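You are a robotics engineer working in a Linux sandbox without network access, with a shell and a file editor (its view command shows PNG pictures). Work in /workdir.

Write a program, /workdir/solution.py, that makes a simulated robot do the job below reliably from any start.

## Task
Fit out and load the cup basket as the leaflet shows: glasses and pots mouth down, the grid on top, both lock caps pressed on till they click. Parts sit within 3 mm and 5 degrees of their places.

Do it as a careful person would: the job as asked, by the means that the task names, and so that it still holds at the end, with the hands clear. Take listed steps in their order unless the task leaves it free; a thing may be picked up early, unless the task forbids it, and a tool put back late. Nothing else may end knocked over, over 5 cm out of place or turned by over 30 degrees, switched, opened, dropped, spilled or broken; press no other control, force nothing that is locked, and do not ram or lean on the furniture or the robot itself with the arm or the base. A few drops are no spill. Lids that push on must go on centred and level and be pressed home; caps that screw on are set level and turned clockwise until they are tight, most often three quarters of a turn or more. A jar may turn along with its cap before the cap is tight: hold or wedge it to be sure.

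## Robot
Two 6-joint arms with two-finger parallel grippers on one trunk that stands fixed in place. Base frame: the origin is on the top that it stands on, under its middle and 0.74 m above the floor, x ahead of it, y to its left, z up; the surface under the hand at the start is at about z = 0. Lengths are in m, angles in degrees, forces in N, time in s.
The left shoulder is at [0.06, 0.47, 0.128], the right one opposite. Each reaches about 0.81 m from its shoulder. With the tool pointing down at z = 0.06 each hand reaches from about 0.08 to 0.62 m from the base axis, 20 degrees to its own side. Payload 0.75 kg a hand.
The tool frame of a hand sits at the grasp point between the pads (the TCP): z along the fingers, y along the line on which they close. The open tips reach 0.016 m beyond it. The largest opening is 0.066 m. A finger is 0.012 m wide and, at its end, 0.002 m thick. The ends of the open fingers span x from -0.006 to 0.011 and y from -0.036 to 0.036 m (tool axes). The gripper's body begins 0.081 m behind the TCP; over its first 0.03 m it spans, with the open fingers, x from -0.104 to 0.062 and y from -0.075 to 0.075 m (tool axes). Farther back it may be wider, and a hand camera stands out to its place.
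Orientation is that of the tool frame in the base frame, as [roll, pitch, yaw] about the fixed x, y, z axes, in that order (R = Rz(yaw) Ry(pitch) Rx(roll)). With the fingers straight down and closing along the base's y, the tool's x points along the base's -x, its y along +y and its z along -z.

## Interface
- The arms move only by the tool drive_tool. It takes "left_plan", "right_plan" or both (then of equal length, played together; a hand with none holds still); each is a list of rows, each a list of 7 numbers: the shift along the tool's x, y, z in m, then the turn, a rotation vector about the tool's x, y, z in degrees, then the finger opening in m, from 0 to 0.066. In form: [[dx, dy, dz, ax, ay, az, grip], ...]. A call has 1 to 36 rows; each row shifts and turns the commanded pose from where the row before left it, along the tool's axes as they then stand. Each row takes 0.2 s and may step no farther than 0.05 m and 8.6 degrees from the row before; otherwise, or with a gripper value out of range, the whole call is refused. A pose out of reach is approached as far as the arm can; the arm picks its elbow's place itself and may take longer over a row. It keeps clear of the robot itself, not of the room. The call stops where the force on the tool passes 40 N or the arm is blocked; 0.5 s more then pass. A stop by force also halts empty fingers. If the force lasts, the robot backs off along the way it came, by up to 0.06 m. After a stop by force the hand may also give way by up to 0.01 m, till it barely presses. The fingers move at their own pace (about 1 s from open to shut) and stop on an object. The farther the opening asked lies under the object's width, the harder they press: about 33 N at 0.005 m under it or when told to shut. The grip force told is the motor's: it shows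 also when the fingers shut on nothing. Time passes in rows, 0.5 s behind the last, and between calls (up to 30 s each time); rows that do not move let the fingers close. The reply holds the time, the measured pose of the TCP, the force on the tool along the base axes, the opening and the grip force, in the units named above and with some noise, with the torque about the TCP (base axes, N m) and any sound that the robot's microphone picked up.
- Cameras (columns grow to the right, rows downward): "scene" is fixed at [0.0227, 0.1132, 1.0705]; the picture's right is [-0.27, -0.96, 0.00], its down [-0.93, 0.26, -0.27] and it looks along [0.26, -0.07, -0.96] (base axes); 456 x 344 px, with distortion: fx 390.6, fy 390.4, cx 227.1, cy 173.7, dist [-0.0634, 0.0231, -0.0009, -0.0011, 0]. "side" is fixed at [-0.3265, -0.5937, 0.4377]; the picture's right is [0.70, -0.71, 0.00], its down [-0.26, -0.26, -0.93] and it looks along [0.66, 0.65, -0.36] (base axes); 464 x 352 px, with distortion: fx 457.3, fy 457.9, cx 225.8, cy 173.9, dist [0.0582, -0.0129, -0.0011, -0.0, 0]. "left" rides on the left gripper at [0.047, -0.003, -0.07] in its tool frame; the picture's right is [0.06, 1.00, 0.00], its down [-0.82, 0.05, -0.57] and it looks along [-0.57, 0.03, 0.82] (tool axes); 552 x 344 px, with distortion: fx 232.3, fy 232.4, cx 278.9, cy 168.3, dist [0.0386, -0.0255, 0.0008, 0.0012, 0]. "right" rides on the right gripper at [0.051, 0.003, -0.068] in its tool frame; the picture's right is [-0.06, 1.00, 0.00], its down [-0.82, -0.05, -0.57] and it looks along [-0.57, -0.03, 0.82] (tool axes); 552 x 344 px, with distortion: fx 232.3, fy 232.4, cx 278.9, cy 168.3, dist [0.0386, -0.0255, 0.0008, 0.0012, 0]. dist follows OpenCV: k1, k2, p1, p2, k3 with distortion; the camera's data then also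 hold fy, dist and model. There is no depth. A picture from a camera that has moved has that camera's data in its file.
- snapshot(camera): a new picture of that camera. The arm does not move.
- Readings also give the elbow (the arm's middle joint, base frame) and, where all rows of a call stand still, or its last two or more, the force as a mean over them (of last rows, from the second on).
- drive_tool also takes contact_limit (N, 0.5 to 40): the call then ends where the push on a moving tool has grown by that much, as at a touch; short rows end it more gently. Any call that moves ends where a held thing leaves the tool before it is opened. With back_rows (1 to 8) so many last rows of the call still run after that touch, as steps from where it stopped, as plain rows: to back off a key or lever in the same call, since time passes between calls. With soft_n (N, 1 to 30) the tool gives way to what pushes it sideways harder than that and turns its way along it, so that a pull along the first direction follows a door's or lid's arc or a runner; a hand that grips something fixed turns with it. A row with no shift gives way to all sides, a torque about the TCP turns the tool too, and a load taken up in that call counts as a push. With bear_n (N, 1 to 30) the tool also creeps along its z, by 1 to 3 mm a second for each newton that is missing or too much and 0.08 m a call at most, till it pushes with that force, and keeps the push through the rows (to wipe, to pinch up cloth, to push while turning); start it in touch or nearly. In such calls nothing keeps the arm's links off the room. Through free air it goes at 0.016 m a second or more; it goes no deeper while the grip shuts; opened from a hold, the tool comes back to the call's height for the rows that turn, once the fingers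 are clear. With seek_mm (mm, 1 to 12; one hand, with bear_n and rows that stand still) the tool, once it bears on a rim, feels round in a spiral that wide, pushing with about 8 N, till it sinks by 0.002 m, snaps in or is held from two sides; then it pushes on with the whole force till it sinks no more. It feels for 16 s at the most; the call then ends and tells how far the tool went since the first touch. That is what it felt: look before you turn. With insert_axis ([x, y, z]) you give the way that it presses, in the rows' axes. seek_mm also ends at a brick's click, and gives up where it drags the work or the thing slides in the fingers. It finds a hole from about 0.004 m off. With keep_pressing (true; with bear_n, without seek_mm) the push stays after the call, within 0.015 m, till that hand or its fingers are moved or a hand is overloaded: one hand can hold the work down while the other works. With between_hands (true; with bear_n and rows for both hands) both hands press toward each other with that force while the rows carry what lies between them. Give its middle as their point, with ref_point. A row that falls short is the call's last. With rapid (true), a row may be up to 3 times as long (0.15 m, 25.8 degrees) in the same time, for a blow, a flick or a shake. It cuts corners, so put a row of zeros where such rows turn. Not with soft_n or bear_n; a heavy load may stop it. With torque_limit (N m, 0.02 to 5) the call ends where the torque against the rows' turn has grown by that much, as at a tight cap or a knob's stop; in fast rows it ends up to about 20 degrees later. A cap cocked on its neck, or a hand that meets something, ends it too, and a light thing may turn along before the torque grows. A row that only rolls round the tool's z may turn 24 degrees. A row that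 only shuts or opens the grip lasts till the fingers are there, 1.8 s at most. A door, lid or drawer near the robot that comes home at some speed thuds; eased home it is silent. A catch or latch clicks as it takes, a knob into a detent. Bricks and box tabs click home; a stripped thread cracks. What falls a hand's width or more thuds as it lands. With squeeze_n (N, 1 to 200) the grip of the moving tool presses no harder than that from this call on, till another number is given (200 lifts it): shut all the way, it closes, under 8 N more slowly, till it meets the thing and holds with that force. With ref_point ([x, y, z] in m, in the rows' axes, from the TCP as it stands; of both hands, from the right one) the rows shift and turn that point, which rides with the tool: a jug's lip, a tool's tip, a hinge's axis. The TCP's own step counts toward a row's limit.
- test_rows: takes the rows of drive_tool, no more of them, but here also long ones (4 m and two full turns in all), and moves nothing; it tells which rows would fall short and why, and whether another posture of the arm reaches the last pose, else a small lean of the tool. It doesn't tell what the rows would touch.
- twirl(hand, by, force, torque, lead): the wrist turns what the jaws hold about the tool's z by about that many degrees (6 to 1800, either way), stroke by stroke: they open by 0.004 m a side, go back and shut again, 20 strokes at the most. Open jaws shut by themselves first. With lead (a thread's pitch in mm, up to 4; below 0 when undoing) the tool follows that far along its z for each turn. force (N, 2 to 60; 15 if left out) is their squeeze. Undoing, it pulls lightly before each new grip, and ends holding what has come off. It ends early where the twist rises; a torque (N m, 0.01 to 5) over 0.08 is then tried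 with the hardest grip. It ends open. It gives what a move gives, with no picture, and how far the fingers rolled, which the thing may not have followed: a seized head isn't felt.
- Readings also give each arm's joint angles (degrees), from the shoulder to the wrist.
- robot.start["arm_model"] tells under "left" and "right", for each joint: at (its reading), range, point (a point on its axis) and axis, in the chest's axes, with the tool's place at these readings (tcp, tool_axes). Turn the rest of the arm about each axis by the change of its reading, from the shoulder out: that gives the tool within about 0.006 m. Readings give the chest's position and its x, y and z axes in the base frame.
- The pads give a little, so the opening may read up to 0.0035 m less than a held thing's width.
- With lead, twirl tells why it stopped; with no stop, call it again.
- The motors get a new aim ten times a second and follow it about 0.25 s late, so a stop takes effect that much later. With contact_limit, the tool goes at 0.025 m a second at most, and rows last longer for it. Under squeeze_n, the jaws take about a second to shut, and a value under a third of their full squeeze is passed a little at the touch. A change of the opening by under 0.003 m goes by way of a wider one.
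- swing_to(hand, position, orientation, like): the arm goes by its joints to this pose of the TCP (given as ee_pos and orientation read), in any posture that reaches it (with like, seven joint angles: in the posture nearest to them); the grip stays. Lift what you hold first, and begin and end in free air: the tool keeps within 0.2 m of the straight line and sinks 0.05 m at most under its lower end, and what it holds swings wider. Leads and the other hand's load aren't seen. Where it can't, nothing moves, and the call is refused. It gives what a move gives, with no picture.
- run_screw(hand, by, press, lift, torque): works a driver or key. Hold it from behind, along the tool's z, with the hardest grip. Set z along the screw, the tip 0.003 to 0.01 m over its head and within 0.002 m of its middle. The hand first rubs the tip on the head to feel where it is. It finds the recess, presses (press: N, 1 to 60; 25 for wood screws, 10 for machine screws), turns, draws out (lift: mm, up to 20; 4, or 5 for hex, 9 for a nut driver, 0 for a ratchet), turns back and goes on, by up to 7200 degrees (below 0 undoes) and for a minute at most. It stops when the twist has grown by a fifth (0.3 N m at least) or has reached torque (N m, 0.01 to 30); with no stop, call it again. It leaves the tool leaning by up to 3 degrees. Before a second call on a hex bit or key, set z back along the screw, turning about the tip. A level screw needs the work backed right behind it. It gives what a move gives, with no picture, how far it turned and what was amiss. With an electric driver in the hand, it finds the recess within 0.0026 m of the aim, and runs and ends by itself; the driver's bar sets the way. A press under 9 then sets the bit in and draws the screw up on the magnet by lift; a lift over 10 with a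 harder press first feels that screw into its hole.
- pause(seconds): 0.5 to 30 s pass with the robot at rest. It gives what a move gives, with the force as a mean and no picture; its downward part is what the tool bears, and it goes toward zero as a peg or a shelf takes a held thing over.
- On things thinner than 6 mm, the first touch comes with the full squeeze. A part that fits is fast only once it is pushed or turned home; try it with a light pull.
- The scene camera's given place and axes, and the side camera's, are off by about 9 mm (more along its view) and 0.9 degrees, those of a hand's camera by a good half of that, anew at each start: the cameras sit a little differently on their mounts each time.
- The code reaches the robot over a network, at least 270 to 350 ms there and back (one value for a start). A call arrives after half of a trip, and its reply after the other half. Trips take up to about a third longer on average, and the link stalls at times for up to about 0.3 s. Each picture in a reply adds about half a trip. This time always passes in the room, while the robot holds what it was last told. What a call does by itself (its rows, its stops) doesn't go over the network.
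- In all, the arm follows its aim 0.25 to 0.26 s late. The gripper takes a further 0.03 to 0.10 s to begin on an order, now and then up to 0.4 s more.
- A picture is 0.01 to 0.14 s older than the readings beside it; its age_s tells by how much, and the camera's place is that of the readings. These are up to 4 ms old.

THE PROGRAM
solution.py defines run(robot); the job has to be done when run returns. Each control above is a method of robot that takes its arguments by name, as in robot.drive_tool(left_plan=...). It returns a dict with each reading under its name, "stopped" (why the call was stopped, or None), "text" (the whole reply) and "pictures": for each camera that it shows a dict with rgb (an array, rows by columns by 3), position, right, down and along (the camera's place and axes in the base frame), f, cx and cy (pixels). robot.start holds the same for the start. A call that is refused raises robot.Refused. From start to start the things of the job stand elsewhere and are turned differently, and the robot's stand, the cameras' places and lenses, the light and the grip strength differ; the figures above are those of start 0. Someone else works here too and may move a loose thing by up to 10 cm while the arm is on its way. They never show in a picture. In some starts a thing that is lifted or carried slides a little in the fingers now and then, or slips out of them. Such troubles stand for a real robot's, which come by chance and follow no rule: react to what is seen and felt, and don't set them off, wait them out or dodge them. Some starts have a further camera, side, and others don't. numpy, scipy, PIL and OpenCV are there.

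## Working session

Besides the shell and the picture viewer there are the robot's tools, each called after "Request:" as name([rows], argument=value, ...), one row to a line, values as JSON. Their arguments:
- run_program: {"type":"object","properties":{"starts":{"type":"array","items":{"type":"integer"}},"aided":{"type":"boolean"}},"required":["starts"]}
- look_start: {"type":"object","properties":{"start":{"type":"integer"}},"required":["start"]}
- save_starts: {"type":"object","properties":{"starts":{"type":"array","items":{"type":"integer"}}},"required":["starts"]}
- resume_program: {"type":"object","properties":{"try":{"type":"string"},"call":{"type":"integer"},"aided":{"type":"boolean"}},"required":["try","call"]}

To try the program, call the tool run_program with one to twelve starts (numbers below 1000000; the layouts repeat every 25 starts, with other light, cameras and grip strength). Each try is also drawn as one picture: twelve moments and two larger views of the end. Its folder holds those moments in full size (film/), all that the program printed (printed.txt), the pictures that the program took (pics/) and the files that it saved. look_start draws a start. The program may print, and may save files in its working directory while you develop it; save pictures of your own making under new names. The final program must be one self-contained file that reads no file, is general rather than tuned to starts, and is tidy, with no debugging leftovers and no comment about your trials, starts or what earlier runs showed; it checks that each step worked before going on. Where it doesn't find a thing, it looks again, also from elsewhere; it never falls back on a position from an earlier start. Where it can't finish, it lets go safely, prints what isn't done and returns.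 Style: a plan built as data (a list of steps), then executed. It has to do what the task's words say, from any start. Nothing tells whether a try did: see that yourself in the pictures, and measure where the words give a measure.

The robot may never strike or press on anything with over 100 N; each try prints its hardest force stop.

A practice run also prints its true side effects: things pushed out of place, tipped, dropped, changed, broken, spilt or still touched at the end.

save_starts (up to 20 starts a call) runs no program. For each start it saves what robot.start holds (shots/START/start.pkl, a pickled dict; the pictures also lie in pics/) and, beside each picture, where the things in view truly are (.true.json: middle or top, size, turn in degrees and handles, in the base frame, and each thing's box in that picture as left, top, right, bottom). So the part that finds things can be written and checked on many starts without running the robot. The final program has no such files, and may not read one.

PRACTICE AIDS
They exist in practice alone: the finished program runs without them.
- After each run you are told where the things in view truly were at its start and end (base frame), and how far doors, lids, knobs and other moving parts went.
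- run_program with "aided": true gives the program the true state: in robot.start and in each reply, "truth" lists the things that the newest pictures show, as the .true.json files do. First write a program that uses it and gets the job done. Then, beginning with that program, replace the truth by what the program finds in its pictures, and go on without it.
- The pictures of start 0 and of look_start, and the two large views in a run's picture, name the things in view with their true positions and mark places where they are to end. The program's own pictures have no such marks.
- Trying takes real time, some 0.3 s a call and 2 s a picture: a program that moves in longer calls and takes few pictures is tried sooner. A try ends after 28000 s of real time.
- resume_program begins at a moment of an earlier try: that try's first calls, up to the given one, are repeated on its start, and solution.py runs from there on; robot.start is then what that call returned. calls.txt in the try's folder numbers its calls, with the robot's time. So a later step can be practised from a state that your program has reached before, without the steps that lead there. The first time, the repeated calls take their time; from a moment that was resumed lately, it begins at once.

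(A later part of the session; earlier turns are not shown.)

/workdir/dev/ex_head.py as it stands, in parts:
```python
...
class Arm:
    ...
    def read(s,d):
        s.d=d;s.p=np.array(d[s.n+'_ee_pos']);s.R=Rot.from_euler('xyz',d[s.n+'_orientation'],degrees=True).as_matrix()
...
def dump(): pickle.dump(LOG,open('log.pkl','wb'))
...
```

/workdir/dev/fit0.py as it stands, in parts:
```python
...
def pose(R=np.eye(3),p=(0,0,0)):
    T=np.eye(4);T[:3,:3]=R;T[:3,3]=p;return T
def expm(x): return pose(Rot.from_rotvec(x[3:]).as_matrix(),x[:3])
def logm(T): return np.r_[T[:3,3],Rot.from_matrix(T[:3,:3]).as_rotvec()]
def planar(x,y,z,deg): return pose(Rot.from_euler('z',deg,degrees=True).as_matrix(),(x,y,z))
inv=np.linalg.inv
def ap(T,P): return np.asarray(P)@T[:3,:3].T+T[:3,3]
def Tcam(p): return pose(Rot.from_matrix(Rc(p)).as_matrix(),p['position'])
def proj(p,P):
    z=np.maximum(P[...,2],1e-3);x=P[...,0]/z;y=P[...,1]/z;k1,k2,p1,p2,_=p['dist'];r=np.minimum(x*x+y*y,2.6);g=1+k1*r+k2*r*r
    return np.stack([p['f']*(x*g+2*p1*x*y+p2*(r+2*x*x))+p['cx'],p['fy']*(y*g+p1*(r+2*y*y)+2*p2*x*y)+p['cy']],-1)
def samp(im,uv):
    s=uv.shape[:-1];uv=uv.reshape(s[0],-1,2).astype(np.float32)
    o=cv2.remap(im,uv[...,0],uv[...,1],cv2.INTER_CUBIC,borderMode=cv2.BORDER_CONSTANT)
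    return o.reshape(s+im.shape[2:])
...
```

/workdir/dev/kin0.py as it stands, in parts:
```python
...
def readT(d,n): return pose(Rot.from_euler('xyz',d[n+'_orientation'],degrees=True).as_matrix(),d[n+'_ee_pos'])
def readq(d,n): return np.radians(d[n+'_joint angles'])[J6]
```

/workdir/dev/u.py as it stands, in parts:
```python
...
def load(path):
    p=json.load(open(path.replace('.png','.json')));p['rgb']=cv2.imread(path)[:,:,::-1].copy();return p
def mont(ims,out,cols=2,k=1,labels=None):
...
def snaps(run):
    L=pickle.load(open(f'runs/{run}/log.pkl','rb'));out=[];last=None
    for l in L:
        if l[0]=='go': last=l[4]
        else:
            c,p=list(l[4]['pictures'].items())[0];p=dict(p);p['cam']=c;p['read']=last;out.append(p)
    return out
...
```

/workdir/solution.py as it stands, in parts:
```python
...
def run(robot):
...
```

View /workdir/v/a.png

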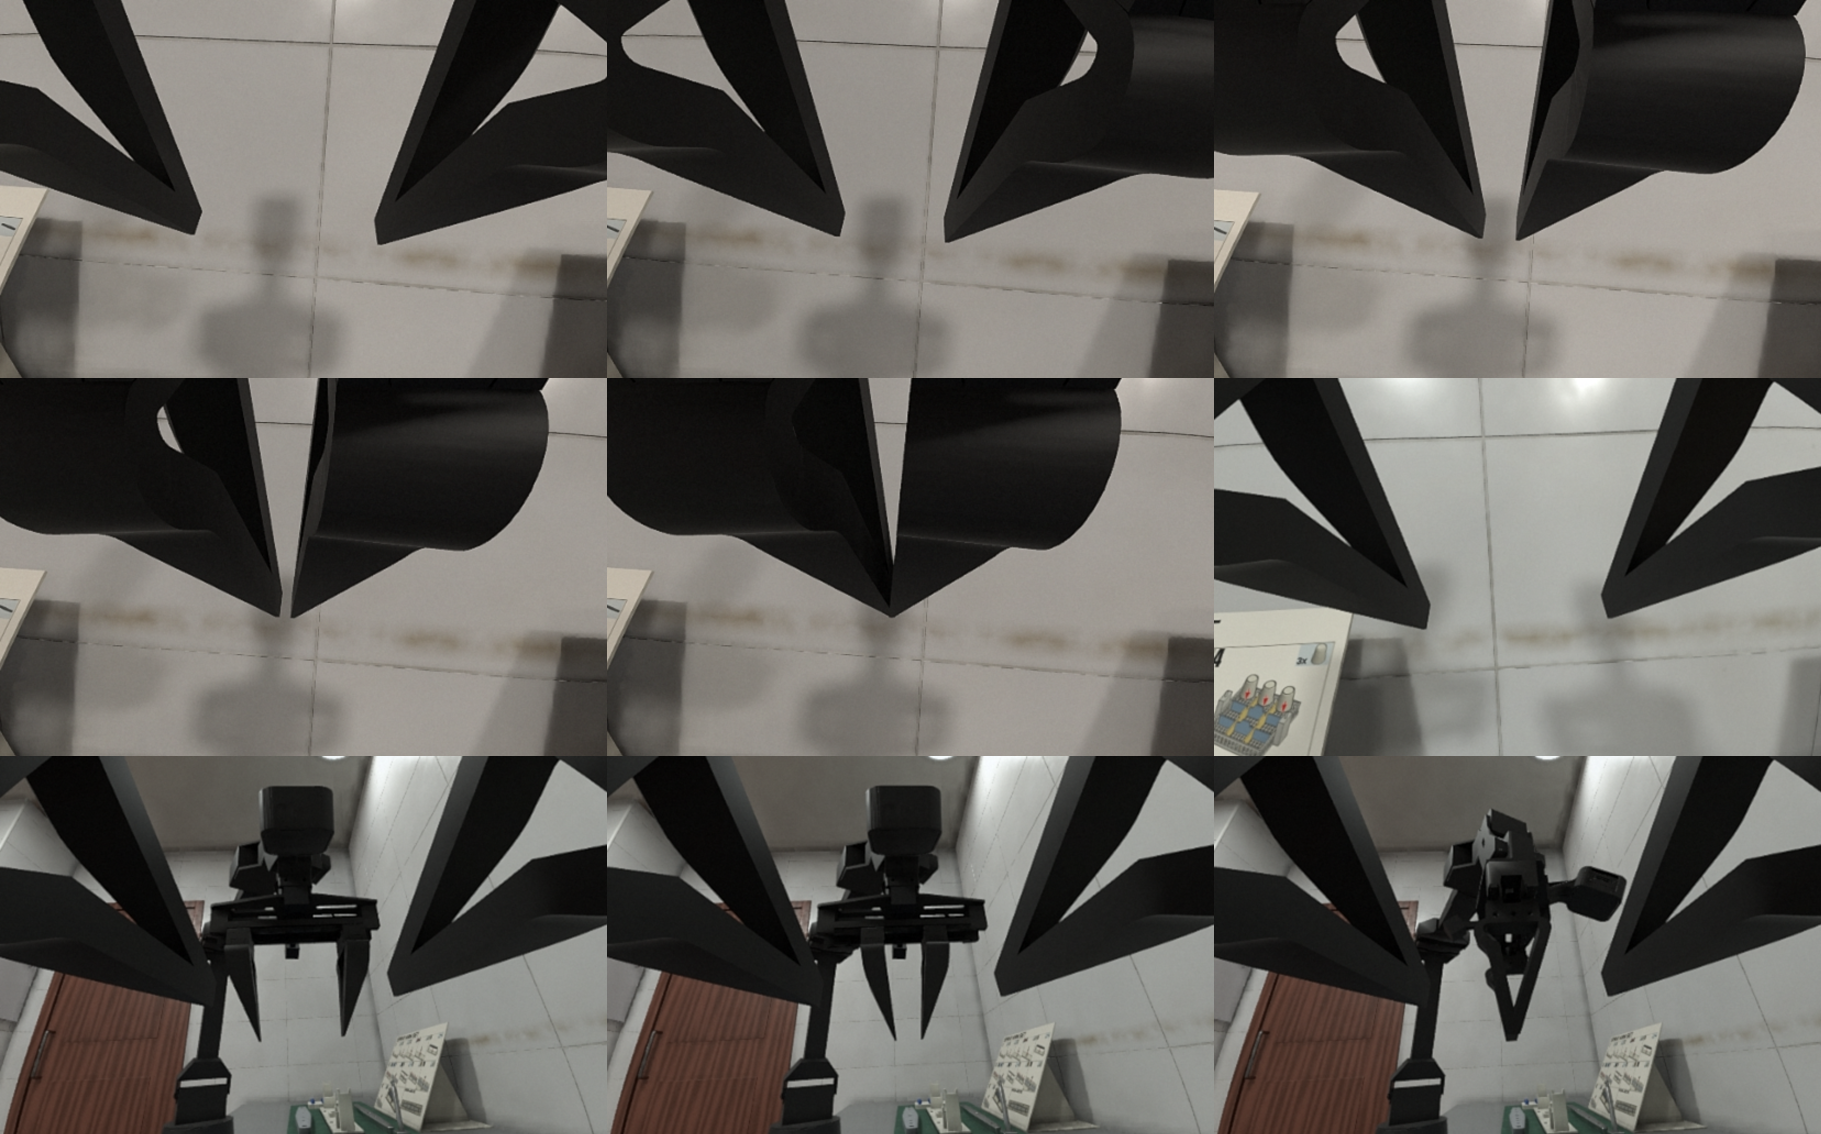

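```bash
cd /workdir; python3 -c "
import sys;sys.path.insert(0,'dev')
from kin0 import *
# rough finger vertices by triangulating over openings (flipped px of montage /1.1)
S=snaps('005_start10')
def px(x,y,c,r): return (551-(x-c*607)/1.1,343-(y-r*378)/1.1)
gs=[S[i]['read']['left_grip_width'] for i in range(7)];print(gs)
p=S[0];M=inv(readT(p['read'],'left'))@Tcam(p);print(M)
def T3(obs,sg):
    o=[]
    for i,uv in obs:
        q=dict(p);q['right'],q['down'],q['along']=M[:3,0],M[:3,1],M[:3,2];q['position']=M[:3,3]-[0,sg*gs[i]/2,0];o.append((q,uv))
    return tri(o)*1000
print('A',T3([(0,px(195,234,0,0)),(2,px(840,236,1,0)),(4,px(1483,238,2,0))],1),T3([(0,px(378,244,0,0)),(2,px(946,242,1,0)),(4,px(1517,240,2,0))],-1))
print('B',T3([(0,px(202,211,0,0)),(2,px(845,212,1,0)),(4,px(1486,214,2,0))],1),T3([(0,px(375,219,0,0)),(2,px(945,217,1,0)),(4,px(1518,216,2,0))],-1))
print('kink',T3([(0,px(38,88,0,0)),(2,px(722,91,1,0)),(4,px(1408,93,2,0))],1),T3([(0,px(509,103,0,0)),(2,px(1027,101,1,0))],-1))
print('C',T3([(4,px(1300,155,2,0)),(5,px(105,533,0,1)),(6,px(724,534,1,1))],1),T3([(2,px(1140,173,1,0)),(4,px(1660,170,2,0)),(6,px(1010,547,1,1))],-1))
print('out',T3([(4,px(1805,50,2,0)),(5,px(549,428,0,1)),(6,px(1121,428,1,1))],-1))
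print('bot',T3([(4,px(1735,168,2,0)),(5,px(480,546,0,1)),(6,px(1062,545,1,1))],-1))
ims=[]
for s in (0,1,2,3,4,5):
    d=pickle.load(open(f'shots/{s}/start.pkl','rb'))
    for n in ('left','right'):
        q=d['pictures'][n];print(s,n,logm(inv(M)@inv(readT(d,n))@Tcam(q)),q['cx'],q['cy'],q['dist'])
"
```

```text
[0.0659, 0.052, 0.0381, 0.024, 0.012, 0.004, 0.0]
[[ 0.06   -0.817  -0.5735  0.0469]
 [ 0.9982  0.0478  0.0363 -0.003 ]
 [-0.0023 -0.5747  0.8184 -0.0702]
 [ 0.      0.      0.      1.    ]]
A [ 8.0418  4.4735 14.8877] [ 7.6674  4.1872 15.8881]
B [-1.6831  4.5531 14.5537] [-2.16    4.3279 15.2593]
kink [  9.9086  10.8803 -44.4518] [  9.6971  -1.2726 -44.4807]
C [ 15.0019  33.8937 -33.7489] [ 20.383  -17.4453 -40.041 ]
out [ 25.4414 -18.5553 -60.2457]
bot [ 29.9679 -16.9014 -51.5083]
0 left [ 0.0003 -0.0002 -0.0003  0.0018 -0.0028 -0.0004] 278.9 168.3 [ 0.0386 -0.0255  0.0008  0.0012  0.    ]
0 right [ 0.0059 -0.0036 -0.0003  0.0012 -0.0717  0.0976] 278.9 168.3 [ 0.0386 -0.0255  0.0008  0.0012  0.    ]
1 left [ 0.0001  0.     -0.0002 -0.0012 -0.0019 -0.0015] 278.9 168.3 [ 0.0386 -0.0255  0.0008  0.0012  0.    ]
1 right [ 0.0059 -0.0004 -0.0005 -0.0007 -0.0705  0.0965] 278.9 168.3 [ 0.0386 -0.0255  0.0008  0.0012  0.    ]
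2 left [-0.0001 -0.0003 -0.0002  0.0007 -0.002  -0.0018] 278.9 168.3 [ 0.0386 -0.0255  0.0008  0.0012  0.    ]
2 right [ 0.0061 -0.0002 -0.0003  0.0009 -0.0715  0.0971] 278.9 168.3 [ 0.0386 -0.0255  0.0008  0.0012  0.    ]
3 left [ 0.0002 -0.0003 -0.0006 -0.0005 -0.0018 -0.0005] 278.9 168.3 [ 0.0386 -0.0255  0.0008  0.0012  0.    ]
3 right [ 0.0065  0.0002 -0.0006 -0.0002 -0.0695  0.098 ] 278.9 168.3 [ 0.0386 -0.0255  0.0008  0.0012  0.    ]
4 left [ 0.0002  0.     -0.0002 -0.0013 -0.0028 -0.0026] 278.9 168.3 [ 0.0386 -0.0255  0.0008  0.0012  0.    ]
4 right [ 0.0054 -0.     -0.0003 -0.0017 -0.0711  0.0958] 278.9 168.3 [ 0.0386 -0.0255  0.0008  0.0012  0.    ]
5 left [ 0.     -0.     -0.0002 -0.0014  0.0005 -0.0018] 278.9 168.3 [ 0.0386 -0.0255  0.0008  0.0012  0.    ]
5 right [ 0.0058  0.0001 -0.0005  0.0004 -0.0691  0.0961] 278.9 168.3 [ 0.0386 -0.0255  0.0008  0.0012  0.    ]
```

```bash
cd /workdir; cat >> dev/fit0.py <<'E'
def search(ch,uv,n,R,pol=1):
    """best falling (pol=1) edge of ch along n; returns offset, strength"""
    t=np.arange(-R-1,R+1.01,0.5);tg=n[:,::-1]*[1,-1]
    pr=sum(samp(ch,uv[:,None]+t[None,:,None]*n[:,None]+k*tg[:,None]) for k in (-1,0,1))/3
    g=(pr[:,:-2]-pr[:,2:]);t=t[1:-1]
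    if g.ndim==3: g=np.linalg.norm(g,axis=2)
    elif np.all(pol==0): g=abs(g)
    else: g=g*np.reshape(pol,(-1,1))
    pk=(g[:,1:-1]>=g[:,:-2])&(g[:,1:-1]>g[:,2:]);sc=np.where(pk,g[:,1:-1],-1)*np.exp(-.5*(t[1:-1]/R)**2)
    k=sc.argmax(1)+1;i=np.arange(len(k));a,b,c=g[i,k-1],g[i,k],g[i,k+1]
    return t[k]+0.5*np.clip(0.5*(a-c)/np.minimum(a-2*b+c,-1e-6),-1,1),np.where(pk[i,k-1],b,0)
def normals(p,T,P,Tn,O):
    u=proj(p,ap(T,P));t=proj(p,ap(T,P+Tn*1e-4))-u;n=t[:,::-1]*[1,-1];n/=np.linalg.norm(n,axis=1)[:,None]+1e-12
    o=proj(p,ap(T,P+O*1e-4))-u;return u,n*np.sign((n*o).sum(1))[:,None]
def inside(p,u,m=4): h,w=p['rgb'].shape[:2];return (u[:,0]>m)&(u[:,0]<w-1-m)&(u[:,1]>m)&(u[:,1]<h-1-m)
def draw(p,pts,k=2,cols=((255,0,0),(0,255,0),(255,255,0),(0,255,255))):
    im=cv2.resize(p['rgb'],None,fx=k,fy=k,interpolation=cv2.INTER_CUBIC)
    for u,c in zip(pts,cols):
        for x,y in u:
            if abs(x)<2000 and abs(y)<2000: cv2.circle(im,(int((x+.5)*k*16-8),int((y+.5)*k*16-8)),12,c,-1,cv2.LINE_AA,4)
    return im[::-1,::-1].copy()
E
cat > dev/fing.py <<'E'
import sys;sys.path.insert(0,'dev')
from kin0 import *
cams=[];Ms={'left':[],'right':[]}
for s in range(1,20):
    d=pickle.load(open(f'shots/{s}/start.pkl','rb'))
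    for n in Ms: Ms[n].append(inv(readT(d,n))@Tcam(d['pictures'][n]))
M0={n:pose(Rot.from_matrix([m[:3,:3] for m in Ms[n]]).mean().as_matrix(),np.median([m[:3,3] for m in Ms[n]],0)) for n in Ms};print(M0)
for r in ('005_start10','005_start35','005_start60'):
    S=snaps(r)
    for n,ii in (('left',range(6)),('right',range(7,13))): cams.append((r,n,[(S[i],S[i]['read'][n+'_grip_width']) for i in ii]))
for s in range(20):
    d=pickle.load(open(f'shots/{s}/start.pkl','rb'))
    for n in Ms: cams.append((s,n,[(d['pictures'][n],d[n+'_grip_width'])]))
th=np.array([-2,0,-20,3, 8,2,20,24, 0,15.4,0,15.0])
def model(th,g):
    segs=[((th[0],th[1],15),(th[2],th[3],-40),(0,-1,0),24),((th[4],th[5],15),(th[6],th[7],-32),(1,0,0),24),((8,th[8],th[9]),(-2,th[10],th[11]),(0,-1,0),6)]
    P=[];Tn=[];O=[]
    for sg in (1,-1):
        for a,b,o,n in segs:
            f=lambda v:np.array([v[0],sg*(v[1]+g*500),v[2]])/1000
            t=np.linspace(.05 if n>6 else .2,.95 if n>6 else .8,n)[:,None];P.append(f(a)+t*(f(b)-f(a)));Tn.append(np.tile(f(b)-f(a),(n,1))*20);O.append(np.tile(np.array(o)*[1,sg,1],(n,1)))
    return [np.vstack(x) for x in (P,Tn,O)]
X=np.zeros((len(cams),6))
gray=lambda p:p['rgb'].astype(np.float32).mean(2)
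# coarse
for c,(r,n,vs) in enumerate(cams):
    p,g=vs[0];ch=cv2.GaussianBlur(np.log(gray(p)+10),(0,0),1.2);P,Tn,O=model(th,g);u,nn=normals(p,inv(M0[n]),P,Tn,O)
    D=np.stack(np.meshgrid(*[np.arange(-.011,.0111,.001)]*3),-1).reshape(-1,3)
    U=proj(p,ap(inv(M0[n]),P)[None]-D[:,None]);sc=np.clip(samp(ch,U+2*nn)-samp(ch,U-2*nn),-.3,.3).mean(1);X[c,:3]=D[sc.argmax()]
for R in (5,4,2,2):
    obs=[]
    for c,(r,n,vs) in enumerate(cams):
        for p,g in vs:
            P,Tn,O=model(th,g);u,nn=normals(p,inv(M0[n]@expm(X[c])),P,Tn,O);o,s=search(gray(p),u,nn,R);ok=(s>8)&inside(p,u)
            obs.append((c,n,p,g,u+o[:,None]*nn,nn,ok))
    def res(x):
        t=x[:12];Y=x[12:].reshape(-1,6)/1000;out=[(Y/[.003,.003,.003,.006,.006,.006]).ravel()*.2];mm={}
        for c,n,p,g,m,nn,ok in obs:
            if g not in mm: mm[g]=model(t,g)[0]
            out.append((((proj(p,ap(inv(M0[n]@expm(Y[c])),mm[g]))-m)*nn).sum(1))[ok])
        return np.concatenate(out)
    s=least_squares(res,np.r_[th,X.ravel()*1000],loss='soft_l1',f_scale=.3,max_nfev=8);th=s.x[:12];X=s.x[12:].reshape(-1,6)/1000
    print(R,th,np.median(abs(s.fun)))
print((X*1000)[:12].round(1),(X*1000).mean(0),(X*1000).std(0))
pickle.dump({(r,n):M0[n]@expm(X[c]) for c,(r,n,_) in enumerate(cams)},open('dev/mounts.pkl','wb'));print(X[26:28]*1000)
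mont([draw(o[2],[proj(o[2],ap(inv(M0[o[1]]@expm(X[o[0]])),model(th,o[3])[0]))],1.5) for o in [obs[i] for i in (0,5,38,41)]],'v/a.png',2)
E
time python3 dev/fing.py
```

```text
{'left': array([[ 0.0597, -0.8166, -0.5741,  0.0474],
       [ 0.9982,  0.0489,  0.0343, -0.0029],
       [ 0.0001, -0.5751,  0.8181, -0.0703],
       [ 0.    ,  0.    ,  0.    ,  1.    ]]), 'right': array([[-0.06  , -0.8167, -0.5739,  0.0474],
       [ 0.9982, -0.0491, -0.0346,  0.0029],
       [ 0.0001, -0.5749,  0.8182, -0.0705],
       [ 0.    ,  0.    ,  0.    ,  1.    ]])}
5 [ -4.7468   0.0446 -20.4285   3.4246   9.7678   2.5463  19.6166  23.7659  -1.4204  15.9216  -1.5316  15.5978] 0.5204653758076978
4 [ -5.4679   0.2601 -21.0361   3.8449  10.2894   3.0003  19.4198  23.74    -1.5746  16.317   -1.9919  16.1954] 0.5643369677321931
2 [ -5.5307   0.3634 -21.2482   3.9717  10.2416   3.3069  19.3975  23.6608  -1.4739  16.4333  -1.8276  16.4353] 0.32493306850577636
2 [ -5.3534   0.2836 -22.6843   4.7117   9.6223   5.6711  19.1039  24.766   -1.2716  16.8929  -1.135   18.1807] 0.2549605317040809
[[-5.1 -3.8  5.8  0.1 -0.   1.6]
 [ 2.1  0.1  2.1 -0.  -0.  -0.1]
 [-2.3 -2.3 10.6 -0.   0.1  0.4]
 [-5.7 -4.4  7.3  0.  -0.  -0.4]
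 [-1.4  0.9 -3.   0.  -0.  -0. ]
 [ 7.7 -1.6  1.7 -0.1  0.1 -0. ]
 [-2.2 -1.4 10.4  0.4 -0.2 -0.2]
 [-1.   3.8  3.7 -0.2  0.   0. ]
 [-1.4  1.1  9.1 -0.4 -0.4 -0.4]
 [ 1.8 -1.8  7.7  0.3  0.1 -1.7]
 [ 1.9 -2.8  5.5  0.   0.2 -0. ]
 [-0.6  2.6  9.7  0.   0.1  0.2]] [ 0.1203 -1.1725  4.3942 -0.0055  0.0262  0.1246] [3.1938 3.512  5.0181 0.3009 0.2467 0.6513]
[[-5.3371 -2.5963  3.8718 -0.3576 -0.0056  1.2103]
 [ 2.1072 -1.2612  6.0308  0.2031  0.0856  0.2378]]
real	0m38.226s
user	0m40.967s
sys	0m0.320s
```

View /workdir/v/a.png

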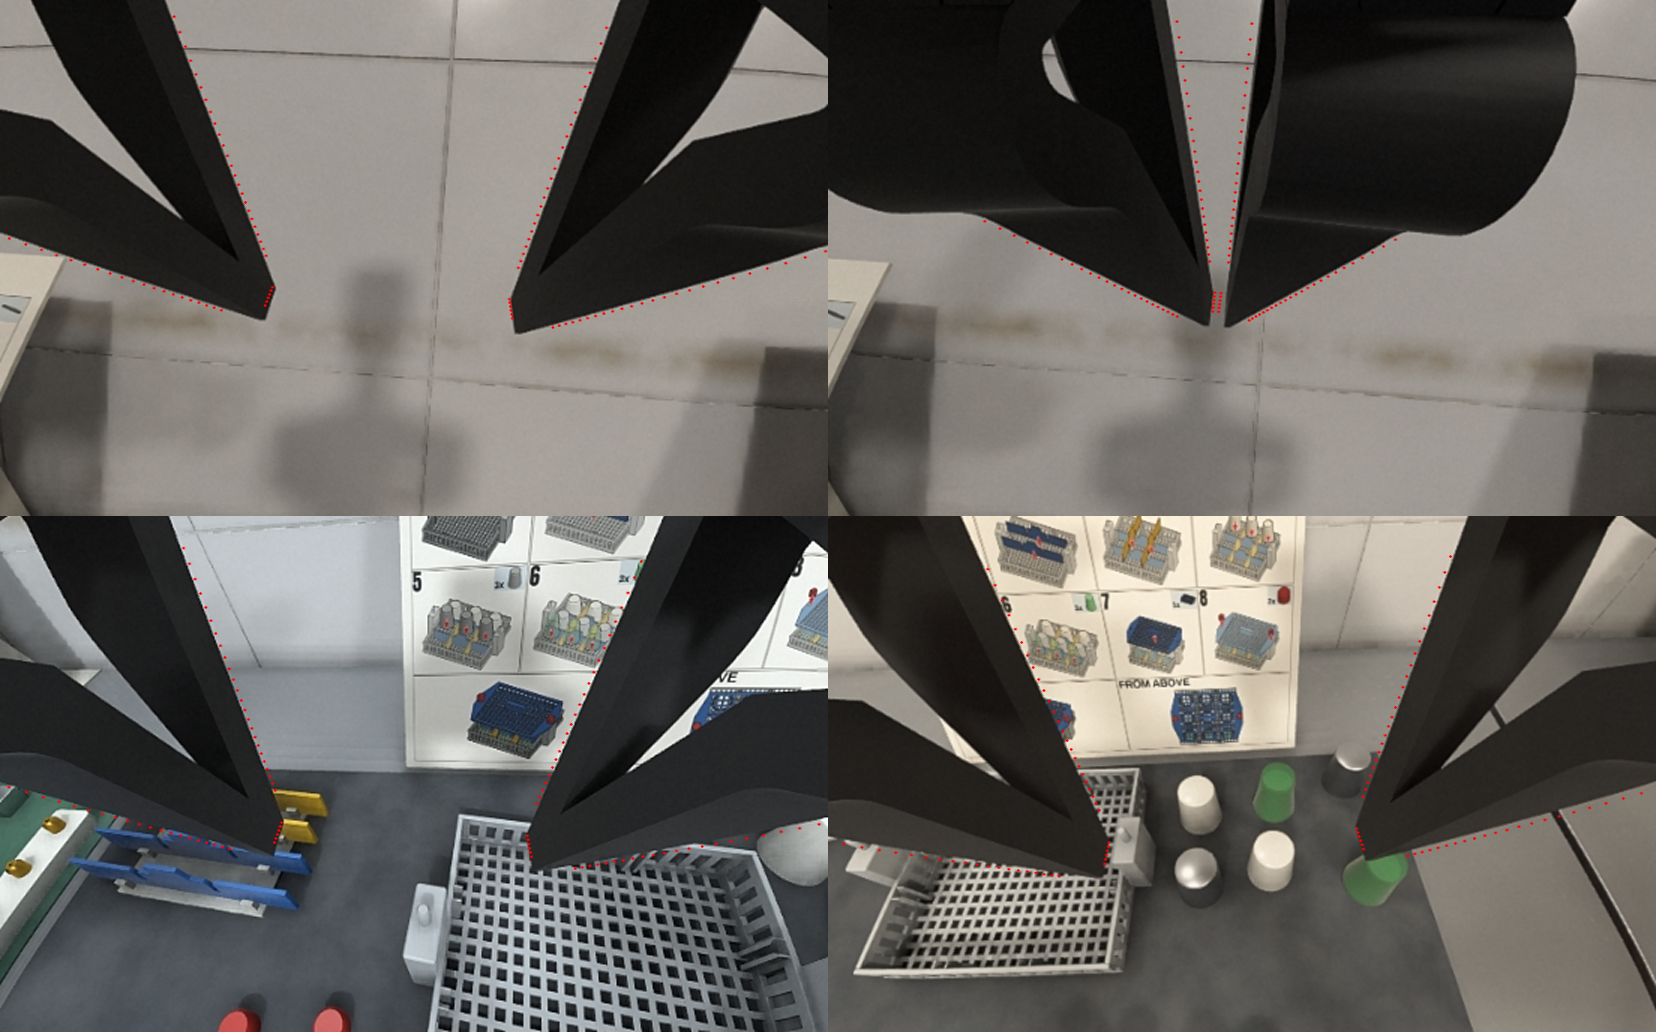

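```bash
cd /workdir; cat >> dev/fit0.py <<'E'
def gn(blocks,x,prior_x,prior_s,iters=4,c=0.4,eps=1e-3):
    """blocks: list of (index array, fn(sub x)->res)"""
    x=x.copy()
    for it in range(iters):
        H=np.diag(1/prior_s**2);b=(x-prior_x)/prior_s**2;rs=[]
        for idx,fn in blocks:
            r=fn(x[idx])
            if len(r)==0: rs.append(r);continue
            J=np.stack([(fn(x[idx]+eps*e)-r)/eps for e in np.eye(len(idx))],1);w=1/(1+(r/c)**2)/c**2
            H[np.ix_(idx,idx)]+=J.T@(J*w[:,None]);b[idx]+=J.T@(r*w);rs.append(r)
        x-=np.linalg.solve(H,b)
    return x,rs,np.sqrt(np.diag(inv(H)))
E
python3 - <<'E'
s=open('dev/fing.py').read()
s=s.replace('search(gray(p),u,nn,R)','search(gray(p),u,nn,R,-1)')
a=s.index('    def res(x)');b=s.index('print((X*1000)[:12]')
s=s[:a]+'''    blocks=[(np.r_[:12,12+6*c:18+6*c],lambda x,n=n,p=p,g=g,m=m,nn=nn,ok=ok:((proj(p,ap(inv(M0[n]@expm(x[12:]/1000)),model(x[:12],g)[0]))-m)*nn).sum(1)[ok]) for c,n,p,g,m,nn,ok in obs]
    x,rs,sd=gn(blocks,np.r_[th,X.ravel()*1000],np.r_[th0,X.ravel()*0],np.r_[[5]*12,[3,3,3,6,6,6]*len(cams)],3,R/6);th=x[:12];X=x[12:].reshape(-1,6)/1000
    print(R,th.round(2),np.median(abs(np.concatenate(rs))))
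print(sd[:18])
'''+s[b:]
s=s.replace('def model','th0=th.copy()\ndef model')
open('dev/fing.py','w').write(s)
E
time python3 dev/fing.py | tail -n 22
```

```text
       [ 0.9982, -0.0491, -0.0346,  0.0029],
       [ 0.0001, -0.5749,  0.8182, -0.0705],
       [ 0.    ,  0.    ,  0.    ,  1.    ]])}
5 [ -0.9    0.18 -20.65   5.7    9.53   2.44  18.83  22.86  -0.1   15.59  -0.01  15.43] 0.14808595556380677
4 [ -0.81   0.05 -20.8    5.64   9.57   2.18  18.88  23.01  -0.05  15.84  -0.09  15.67] 0.10246378832047981
2 [ -0.72   0.03 -20.72   5.62   9.56   2.16  18.88  22.95  -0.04  15.71  -0.1   15.57] 0.08727164247783226
2 [ -0.71   0.03 -20.71   5.62   9.55   2.15  18.88  22.94  -0.04  15.66  -0.1   15.54] 0.08660698462432645
[0.4682 0.0472 0.4642 0.0468 0.4522 0.2061 0.4463 0.2031 0.0306 0.4487 0.0309 0.4497 0.0566 0.4382 0.4382 1.0402 0.5651 0.2261]
[[-5.4 -1.9 -0.1 -2.6  6.6  4.2]
 [ 1.3  0.2 -0.9 -5.7 -1.9  0.6]
 [-1.1 -0.2  7.4 10.3 -4.4 -3.8]
 [-2.5 -3.9 12.3  1.6 -1.   1.2]
 [-1.9  1.9 -6.3  1.2  6.7 -1.3]
 [ 5.6  0.1 -4.6  8.6 -1.5 -8.2]
 [-1.  -0.   4.  -4.4  4.  -3.6]
 [-2.3  5.3 -1.6  5.5  0.1 -0.2]
 [-1.1  3.4  3.   2.6 -2.4  1.5]
 [ 1.8 -1.   3.2  2.6 -0.9 -3.2]
 [ 1.5 -1.7  2.6  1.7 -1.6 -0.4]
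 [ 0.1  4.2  4.4 -0.7 -8.3  2.1]] [ 0.1567 -0.0111 -0.0035 -0.1479  0.2058  0.8778] [2.9438 3.6171 5.2607 5.3699 5.3127 6.6928]
[[-5.5572 -1.9072 -0.0021 -3.9384  7.5549  4.4221]
 [ 1.334   0.2536 -0.9199 -5.4027 -2.2444  0.1371]]
real	0m8.534s
user	0m9.328s
sys	0m0.298s
```

```bash
cd /workdir; cat > dev/geo0.py <<'E'
from kin0 import *
MOUNTS=pickle.load(open('dev/mounts.pkl','rb'))
def fmask(p,M,g):
    m=np.zeros(p['rgb'].shape[:2],np.uint8)
    for sg in (1,-1):
        for pts in ([(9.6,0,15.8),(-.7,0,15.8),(9.6,2.2,15.8),(19.5,24.5,-35),(-27,7.5,-58),(19,6,-58)],[(19,5,-35),(19.5,25,-35),(28,23,-47),(30,22,-53),(27,22,-60),(20,22,-62),(28,6,-47),(-27,7.5,-60)]):
            P=np.array(pts)/1000;P[:,1]=sg*(P[:,1]+g/2);P=np.vstack([a+(b-a)*t for a in P for b in P for t in (0,.25,.5)])
            cv2.fillConvexPoly(m,cv2.convexHull(np.clip(proj(p,ap(inv(M),P)),-2000,2000).astype(np.int32)),1)
    return cv2.dilate(m,np.ones((7,7),np.uint8))
def prep(run):
    S=snaps(run);st=run.split('start')[1]
    for p in S:
        n=p['cam']
        if n not in('left','right'): continue
        p['M']=MOUNTS[('005_start'+st,n)];p['tool']=readT(p['read'],n);p['q']=readq(p['read'],n);p['T']=p['tool']@p['M'];p['mask']=fmask(p,p['M'],p['read'][n+'_grip_width']);p['run']=st
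    return S
def free(p,u):
    h,w=p['mask'].shape;return inside(p,u)&(p['mask'][np.clip(u[:,1],0,h-1).astype(int),np.clip(u[:,0],0,w-1).astype(int)]==0)
def segs(L):
    P=[];Tn=[];O=[];G=[]
    for a,b,o,n,g in L:
        a=np.array(a,float);b=np.array(b,float);t=((np.arange(n)+.5)/n)[:,None];P.append(a+t*(b-a));Tn.append(np.tile((b-a)/np.linalg.norm(b-a),(n,1)));O.append(np.tile(o,(n,1)));G+=[g]*n
    return np.vstack(P)/1000,np.vstack(Tn),np.vstack(O).astype(float),np.array(G)
def lattice(nx,ny,px,py,hx,hy,z):
    C=np.stack(np.meshgrid((np.arange(nx)-(nx-1)/2)*px,(np.arange(ny)-(ny-1)/2)*py,[z]),-1).reshape(-1,3);n=len(C)
    D=np.array([[1,0,0],[-1,0,0],[0,1,0],[0,-1,0.]])
    return np.vstack([C+d*[hx,hy,0] for d in D])/1000,np.repeat(D[[2,2,0,0]],n,0),np.repeat(-D,n,0),np.zeros(4*n,int)
cat=lambda *ms:[np.concatenate(x) for x in zip(*ms)]
def hidden(c,P,boxes):
    h=np.zeros(len(P),bool);d=c-P;d=np.where(abs(d)<1e-9,1e-9,d);L=np.linalg.norm(d,axis=1)
    for lo,hi in boxes:
        a=(np.array(lo)/1000-P)/d;b=(np.array(hi)/1000-P)/d;t0=np.minimum(a,b).max(1);t1=np.maximum(a,b).min(1);h|=(t1>np.maximum(t0,0.001/L))
    return h
def coarse(p,ch,T,P,Tn,O,rad=24,K=4):
    u,n=normals(p,T,P,Tn,O);g=cv2.GaussianBlur(ch,(0,0),1.0);gx=cv2.Sobel(g,-1,1,0)/8;gy=cv2.Sobel(g,-1,0,1)/8;m=np.hypot(gx,gy)+4;gx*=(p['mask']==0)/m;gy*=(p['mask']==0)/m
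    h,w=ch.shape;out=[];c0=ap(T,P).mean(0);ax=c0/np.linalg.norm(c0);F=np.fft.rfft2([gx,gy],(384,576))
    for rot in (-2,0,2):
        for sc in (-.03,0,.03):
            T1=pose(Rot.from_rotvec(ax*np.radians(rot)).as_matrix(),c0*sc)@T;u=proj(p,ap(T1,P));ok=inside(p,u);t=np.zeros((2,384,576));ui=u[ok].round().astype(int)
            for k in (0,1): np.add.at(t[k],(ui[:,1],ui[:,0]),-n[ok,k])
            s=np.roll(np.fft.irfft2((F*np.conj(np.fft.rfft2(t))).sum(0)),(rad,rad),(0,1))[:2*rad+1,:2*rad+1];y,x=np.unravel_index(s.argmax(),s.shape)
            uc=proj(p,c0);q=dict(p,right=(1,0,0),down=(0,1,0),along=(0,0,1));d=ray(q,uc+[x-rad,y-rad])[0]
            out.append((s.max(),pose(p=d/d[2]*c0[2]-c0)@T1))
    return [t for s,t in sorted(out,key=lambda a:-a[0])[:K]]
def measure(p,ch,T,m,boxes,R,thr=5):
    P,Tn,O,G=m;u,n=normals(p,T,P,Tn,O);ok=free(p,u)&~hidden(inv(T)[:3,3],P,boxes)&(ap(T,P)[:,2]>.03)
    o=np.zeros(len(P));s=o.copy()
    for pol in (0,1):
        k=ok&((G<0)==(pol==0))
        if k.any(): o[k],s[k]=search(ch,u[k],n[k],R,pol)
    return u+o[:,None]*n,n,ok&(s>thr),ok,o
def refine(p,ch,T,m,boxes,Rs=(3,3,2,1.5)):
    for R in Rs:
        mm,n,ok,vis,o=measure(p,ch,T,m,boxes,R);P=m[0][ok]
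        if ok.sum()<10: return T,-1e9,0
        x,_,_=gn([(np.arange(6),lambda x:((proj(p,ap(T@expm(x/1000),P))-mm[ok])*n[ok]).sum(1))],np.zeros(6),np.zeros(6),np.array([5,5,5,30,30,30.]),2,R/4);T=T@expm(x/1000)
    return (T,)+score(p,ch,T,m,boxes)
def score(p,ch,T,m,boxes):
    mm,n,ok,vis,o=measure(p,ch,T,m,boxes,1.5);good=(ok&(abs(o)<1)).sum();return good-0.7*vis.sum(),good/max(vis.sum(),1)
def joint(views,chf,model,boxf,th,th0,sd,Rs=(2,1.5,1.5),thr=5):
    k=len(th)
    for R in Rs:
        m=model(th);cache={};blocks=[]
        def M(t):
            key=t.tobytes()
            if key not in cache: cache[key]=model(t)[0]
            return cache[key]
        for i,p in enumerate(views):
            mm,n,ok,vis,o=measure(p,chf(p),p['Tco'],m,boxf(th),R,thr)
            blocks.append((np.r_[:k,k+6*i:k+6*i+6],lambda x,p=p,mm=mm,n=n,ok=ok:((proj(p,ap(p['Tco']@expm(x[k:]/1000),M(x[:k])[ok]))-mm[ok])*n[ok]).sum(1)))
        z=np.zeros(6*len(views));x,rs,s=gn(blocks,np.r_[th,z],np.r_[th0,z],np.r_[sd,z+100],3,R/4);th=x[:k]
        for i,p in enumerate(views): p['Tco']=p['Tco']@expm(x[k+6*i:k+6*i+6]/1000)
        print(R,np.median(abs(np.concatenate(rs))),th.round(2))
    return th
E
cat > dev/bask.py <<'E'
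import sys;sys.path.insert(0,'dev')
from geo0 import *
names='px py hx hy zf zr ox oy ix iy zp p0 p1 pw'.split()
th0=np.array([11.2,11.9,3.3,3.6,4,39,104,98,100,94,72,104,122,20.]);sd=np.array([1,1,1,1,.001,5,3,.01,3,3,9,3,3,5])
def model(t):
    px,py,hx,hy,zf,zr,ox,oy,ix,iy,zp,p0,p1,pw=t;L=[]
    for s in (1,-1):
        L+=[((-ox,s*oy,zr),(ox,s*oy,zr),(0,s,0),40,1),((s*ox,-oy,zr),(s*ox,-24,zr),(s,0,0),16,1),((s*ox,oy,zr),(s*ox,24,zr),(s,0,0),16,1),((-ix,s*iy,zr),(ix,s*iy,zr),(0,-s,0),40,1),((s*ix,-iy,zr),(s*ix,iy,zr),(-s,0,0),40,1)]
        L+=[((s*p0,-pw+2,zp),(s*p0,pw-2,zp),(-s,0,0),10,2),((s*p1,-pw+2,zp),(s*p1,pw-2,zp),(s,0,0),10,2)]+[((s*(p0+2),k*pw,zp),(s*(p1-2),k*pw,zp),(0,k,0),5,2) for k in (1,-1)]
    return cat(lattice(18,16,px,py,hx,hy,zf),segs(L))
def boxes(t):
    px,py,hx,hy,zf,zr,ox,oy,ix,iy,zp,p0,p1,pw=t
    return [b for s in (1,-1) for b in (((-ox,s*iy,0),(ox,s*oy,zr)),((s*ix,-oy,0),(s*ox,oy,zr)),((s*p0,-pw,0),(s*p1,pw,zp)),((s*109,-4,0),(s*117,4,92)))]
gray=lambda p:p['rgb'].astype(np.float32).mean(2)
if __name__=='__main__':
    B=planar(.384,.018,.002,93);S=prep('004_start10');V=[S[i] for i in (6,7,8,9,26,27,28,29,30,31,32)]
    for r in ('005_start10','005_start35','005_start60'): V+=prep(r)[17:]
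    def lock(p,th):
        m=model(th);bx=boxes(th);ch=gray(p);T=inv(p['T'])@B;v=~hidden(inv(T)[:3,3],m[0],bx)
        T=max((refine(p,ch,t,m,bx) for t in coarse(p,ch,T,*[a[v] for a in m[:3]],K=2)),key=lambda r:r[1])[0]
        T=max((T@pose(p=(i*th[0]/1000,j*th[1]/1000,0)) for i in range(-2,3) for j in range(-2,3)),key=lambda t:score(p,ch,t,m,bx)[0])
        p['Tco'],_,p['q_']=refine(p,ch,T,m,bx)
    for p in V[:11]: lock(p,th0)
    print([round(p['q_'],2) for p in V[:11]])
    th=joint(V[:11],gray,model,boxes,th0,th0,sd,(5,4,3,2,1.5))
    for p in V: lock(p,th)
    print(np.round([p['q_'] for p in V],2).min())
    th=joint(V,gray,model,boxes,th,th0,sd,(1.5,));print(dict(zip(names,th.round(2).tolist())))
    pickle.dump((th,V),open('dev/bask.pkl','wb'))
    m=model(th);ims=[]
    for p in [V[i] for i in (1,3,8,9)]:
        mm,n,ok,vis,o=measure(p,gray(p),p['Tco'],m,boxes(th),1.5);u=proj(p,ap(p['Tco'],m[0]));g=ok&(abs(o)<1);ims.append(draw(p,[u[vis&~g],u[g]],1.6))
    mont(ims,'v/a.png',2)
E
time python3 dev/bask.py
```

```text
[np.float64(0.82), np.float64(0.81), np.float64(0.83), np.float64(0.87), np.float64(0.82), np.float64(0.82), np.float64(0.84), np.float64(0.79), np.float64(0.85), np.float64(0.85), np.float64(0.82)]
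5 0.09117328575670702 [ 11.1   11.73   3.33   3.63   4.    40.58 103.89  98.    99.88  93.98  72.03 103.01 121.97  21.77]
4 0.0827944697048422 [ 11.11  11.73   3.34   3.63   4.    40.64 103.92  98.    99.95  94.06  72.03 103.06 122.03  21.83]
3 0.08041187495929142 [ 11.11  11.74   3.34   3.63   4.    40.65 103.95  98.    99.99  94.09  72.03 103.11 122.07  21.87]
2 0.07885948207752683 [ 11.11  11.74   3.34   3.63   4.    40.65 103.98  98.   100.03  94.11  72.04 103.14 122.09  21.88]
1.5 0.07721126699322652 [ 11.11  11.74   3.34   3.63   4.    40.66 103.99  98.   100.05  94.1   72.03 103.14 122.1   21.89]
0.93
1.5 0.10393049098662183 [ 11.11  11.74   3.27   3.56   4.    40.66 103.99  98.    99.89  94.14  72.04 103.15 121.86  21.91]
{'px': 11.11, 'py': 11.74, 'hx': 3.27, 'hy': 3.56, 'zf': 4.0, 'zr': 40.66, 'ox': 103.99, 'oy': 98.0, 'ix': 99.89, 'iy': 94.14, 'zp': 72.04, 'p0': 103.15, 'p1': 121.86, 'pw': 21.91}
real	0m43.955s
user	0m41.865s
sys	0m2.282s
```

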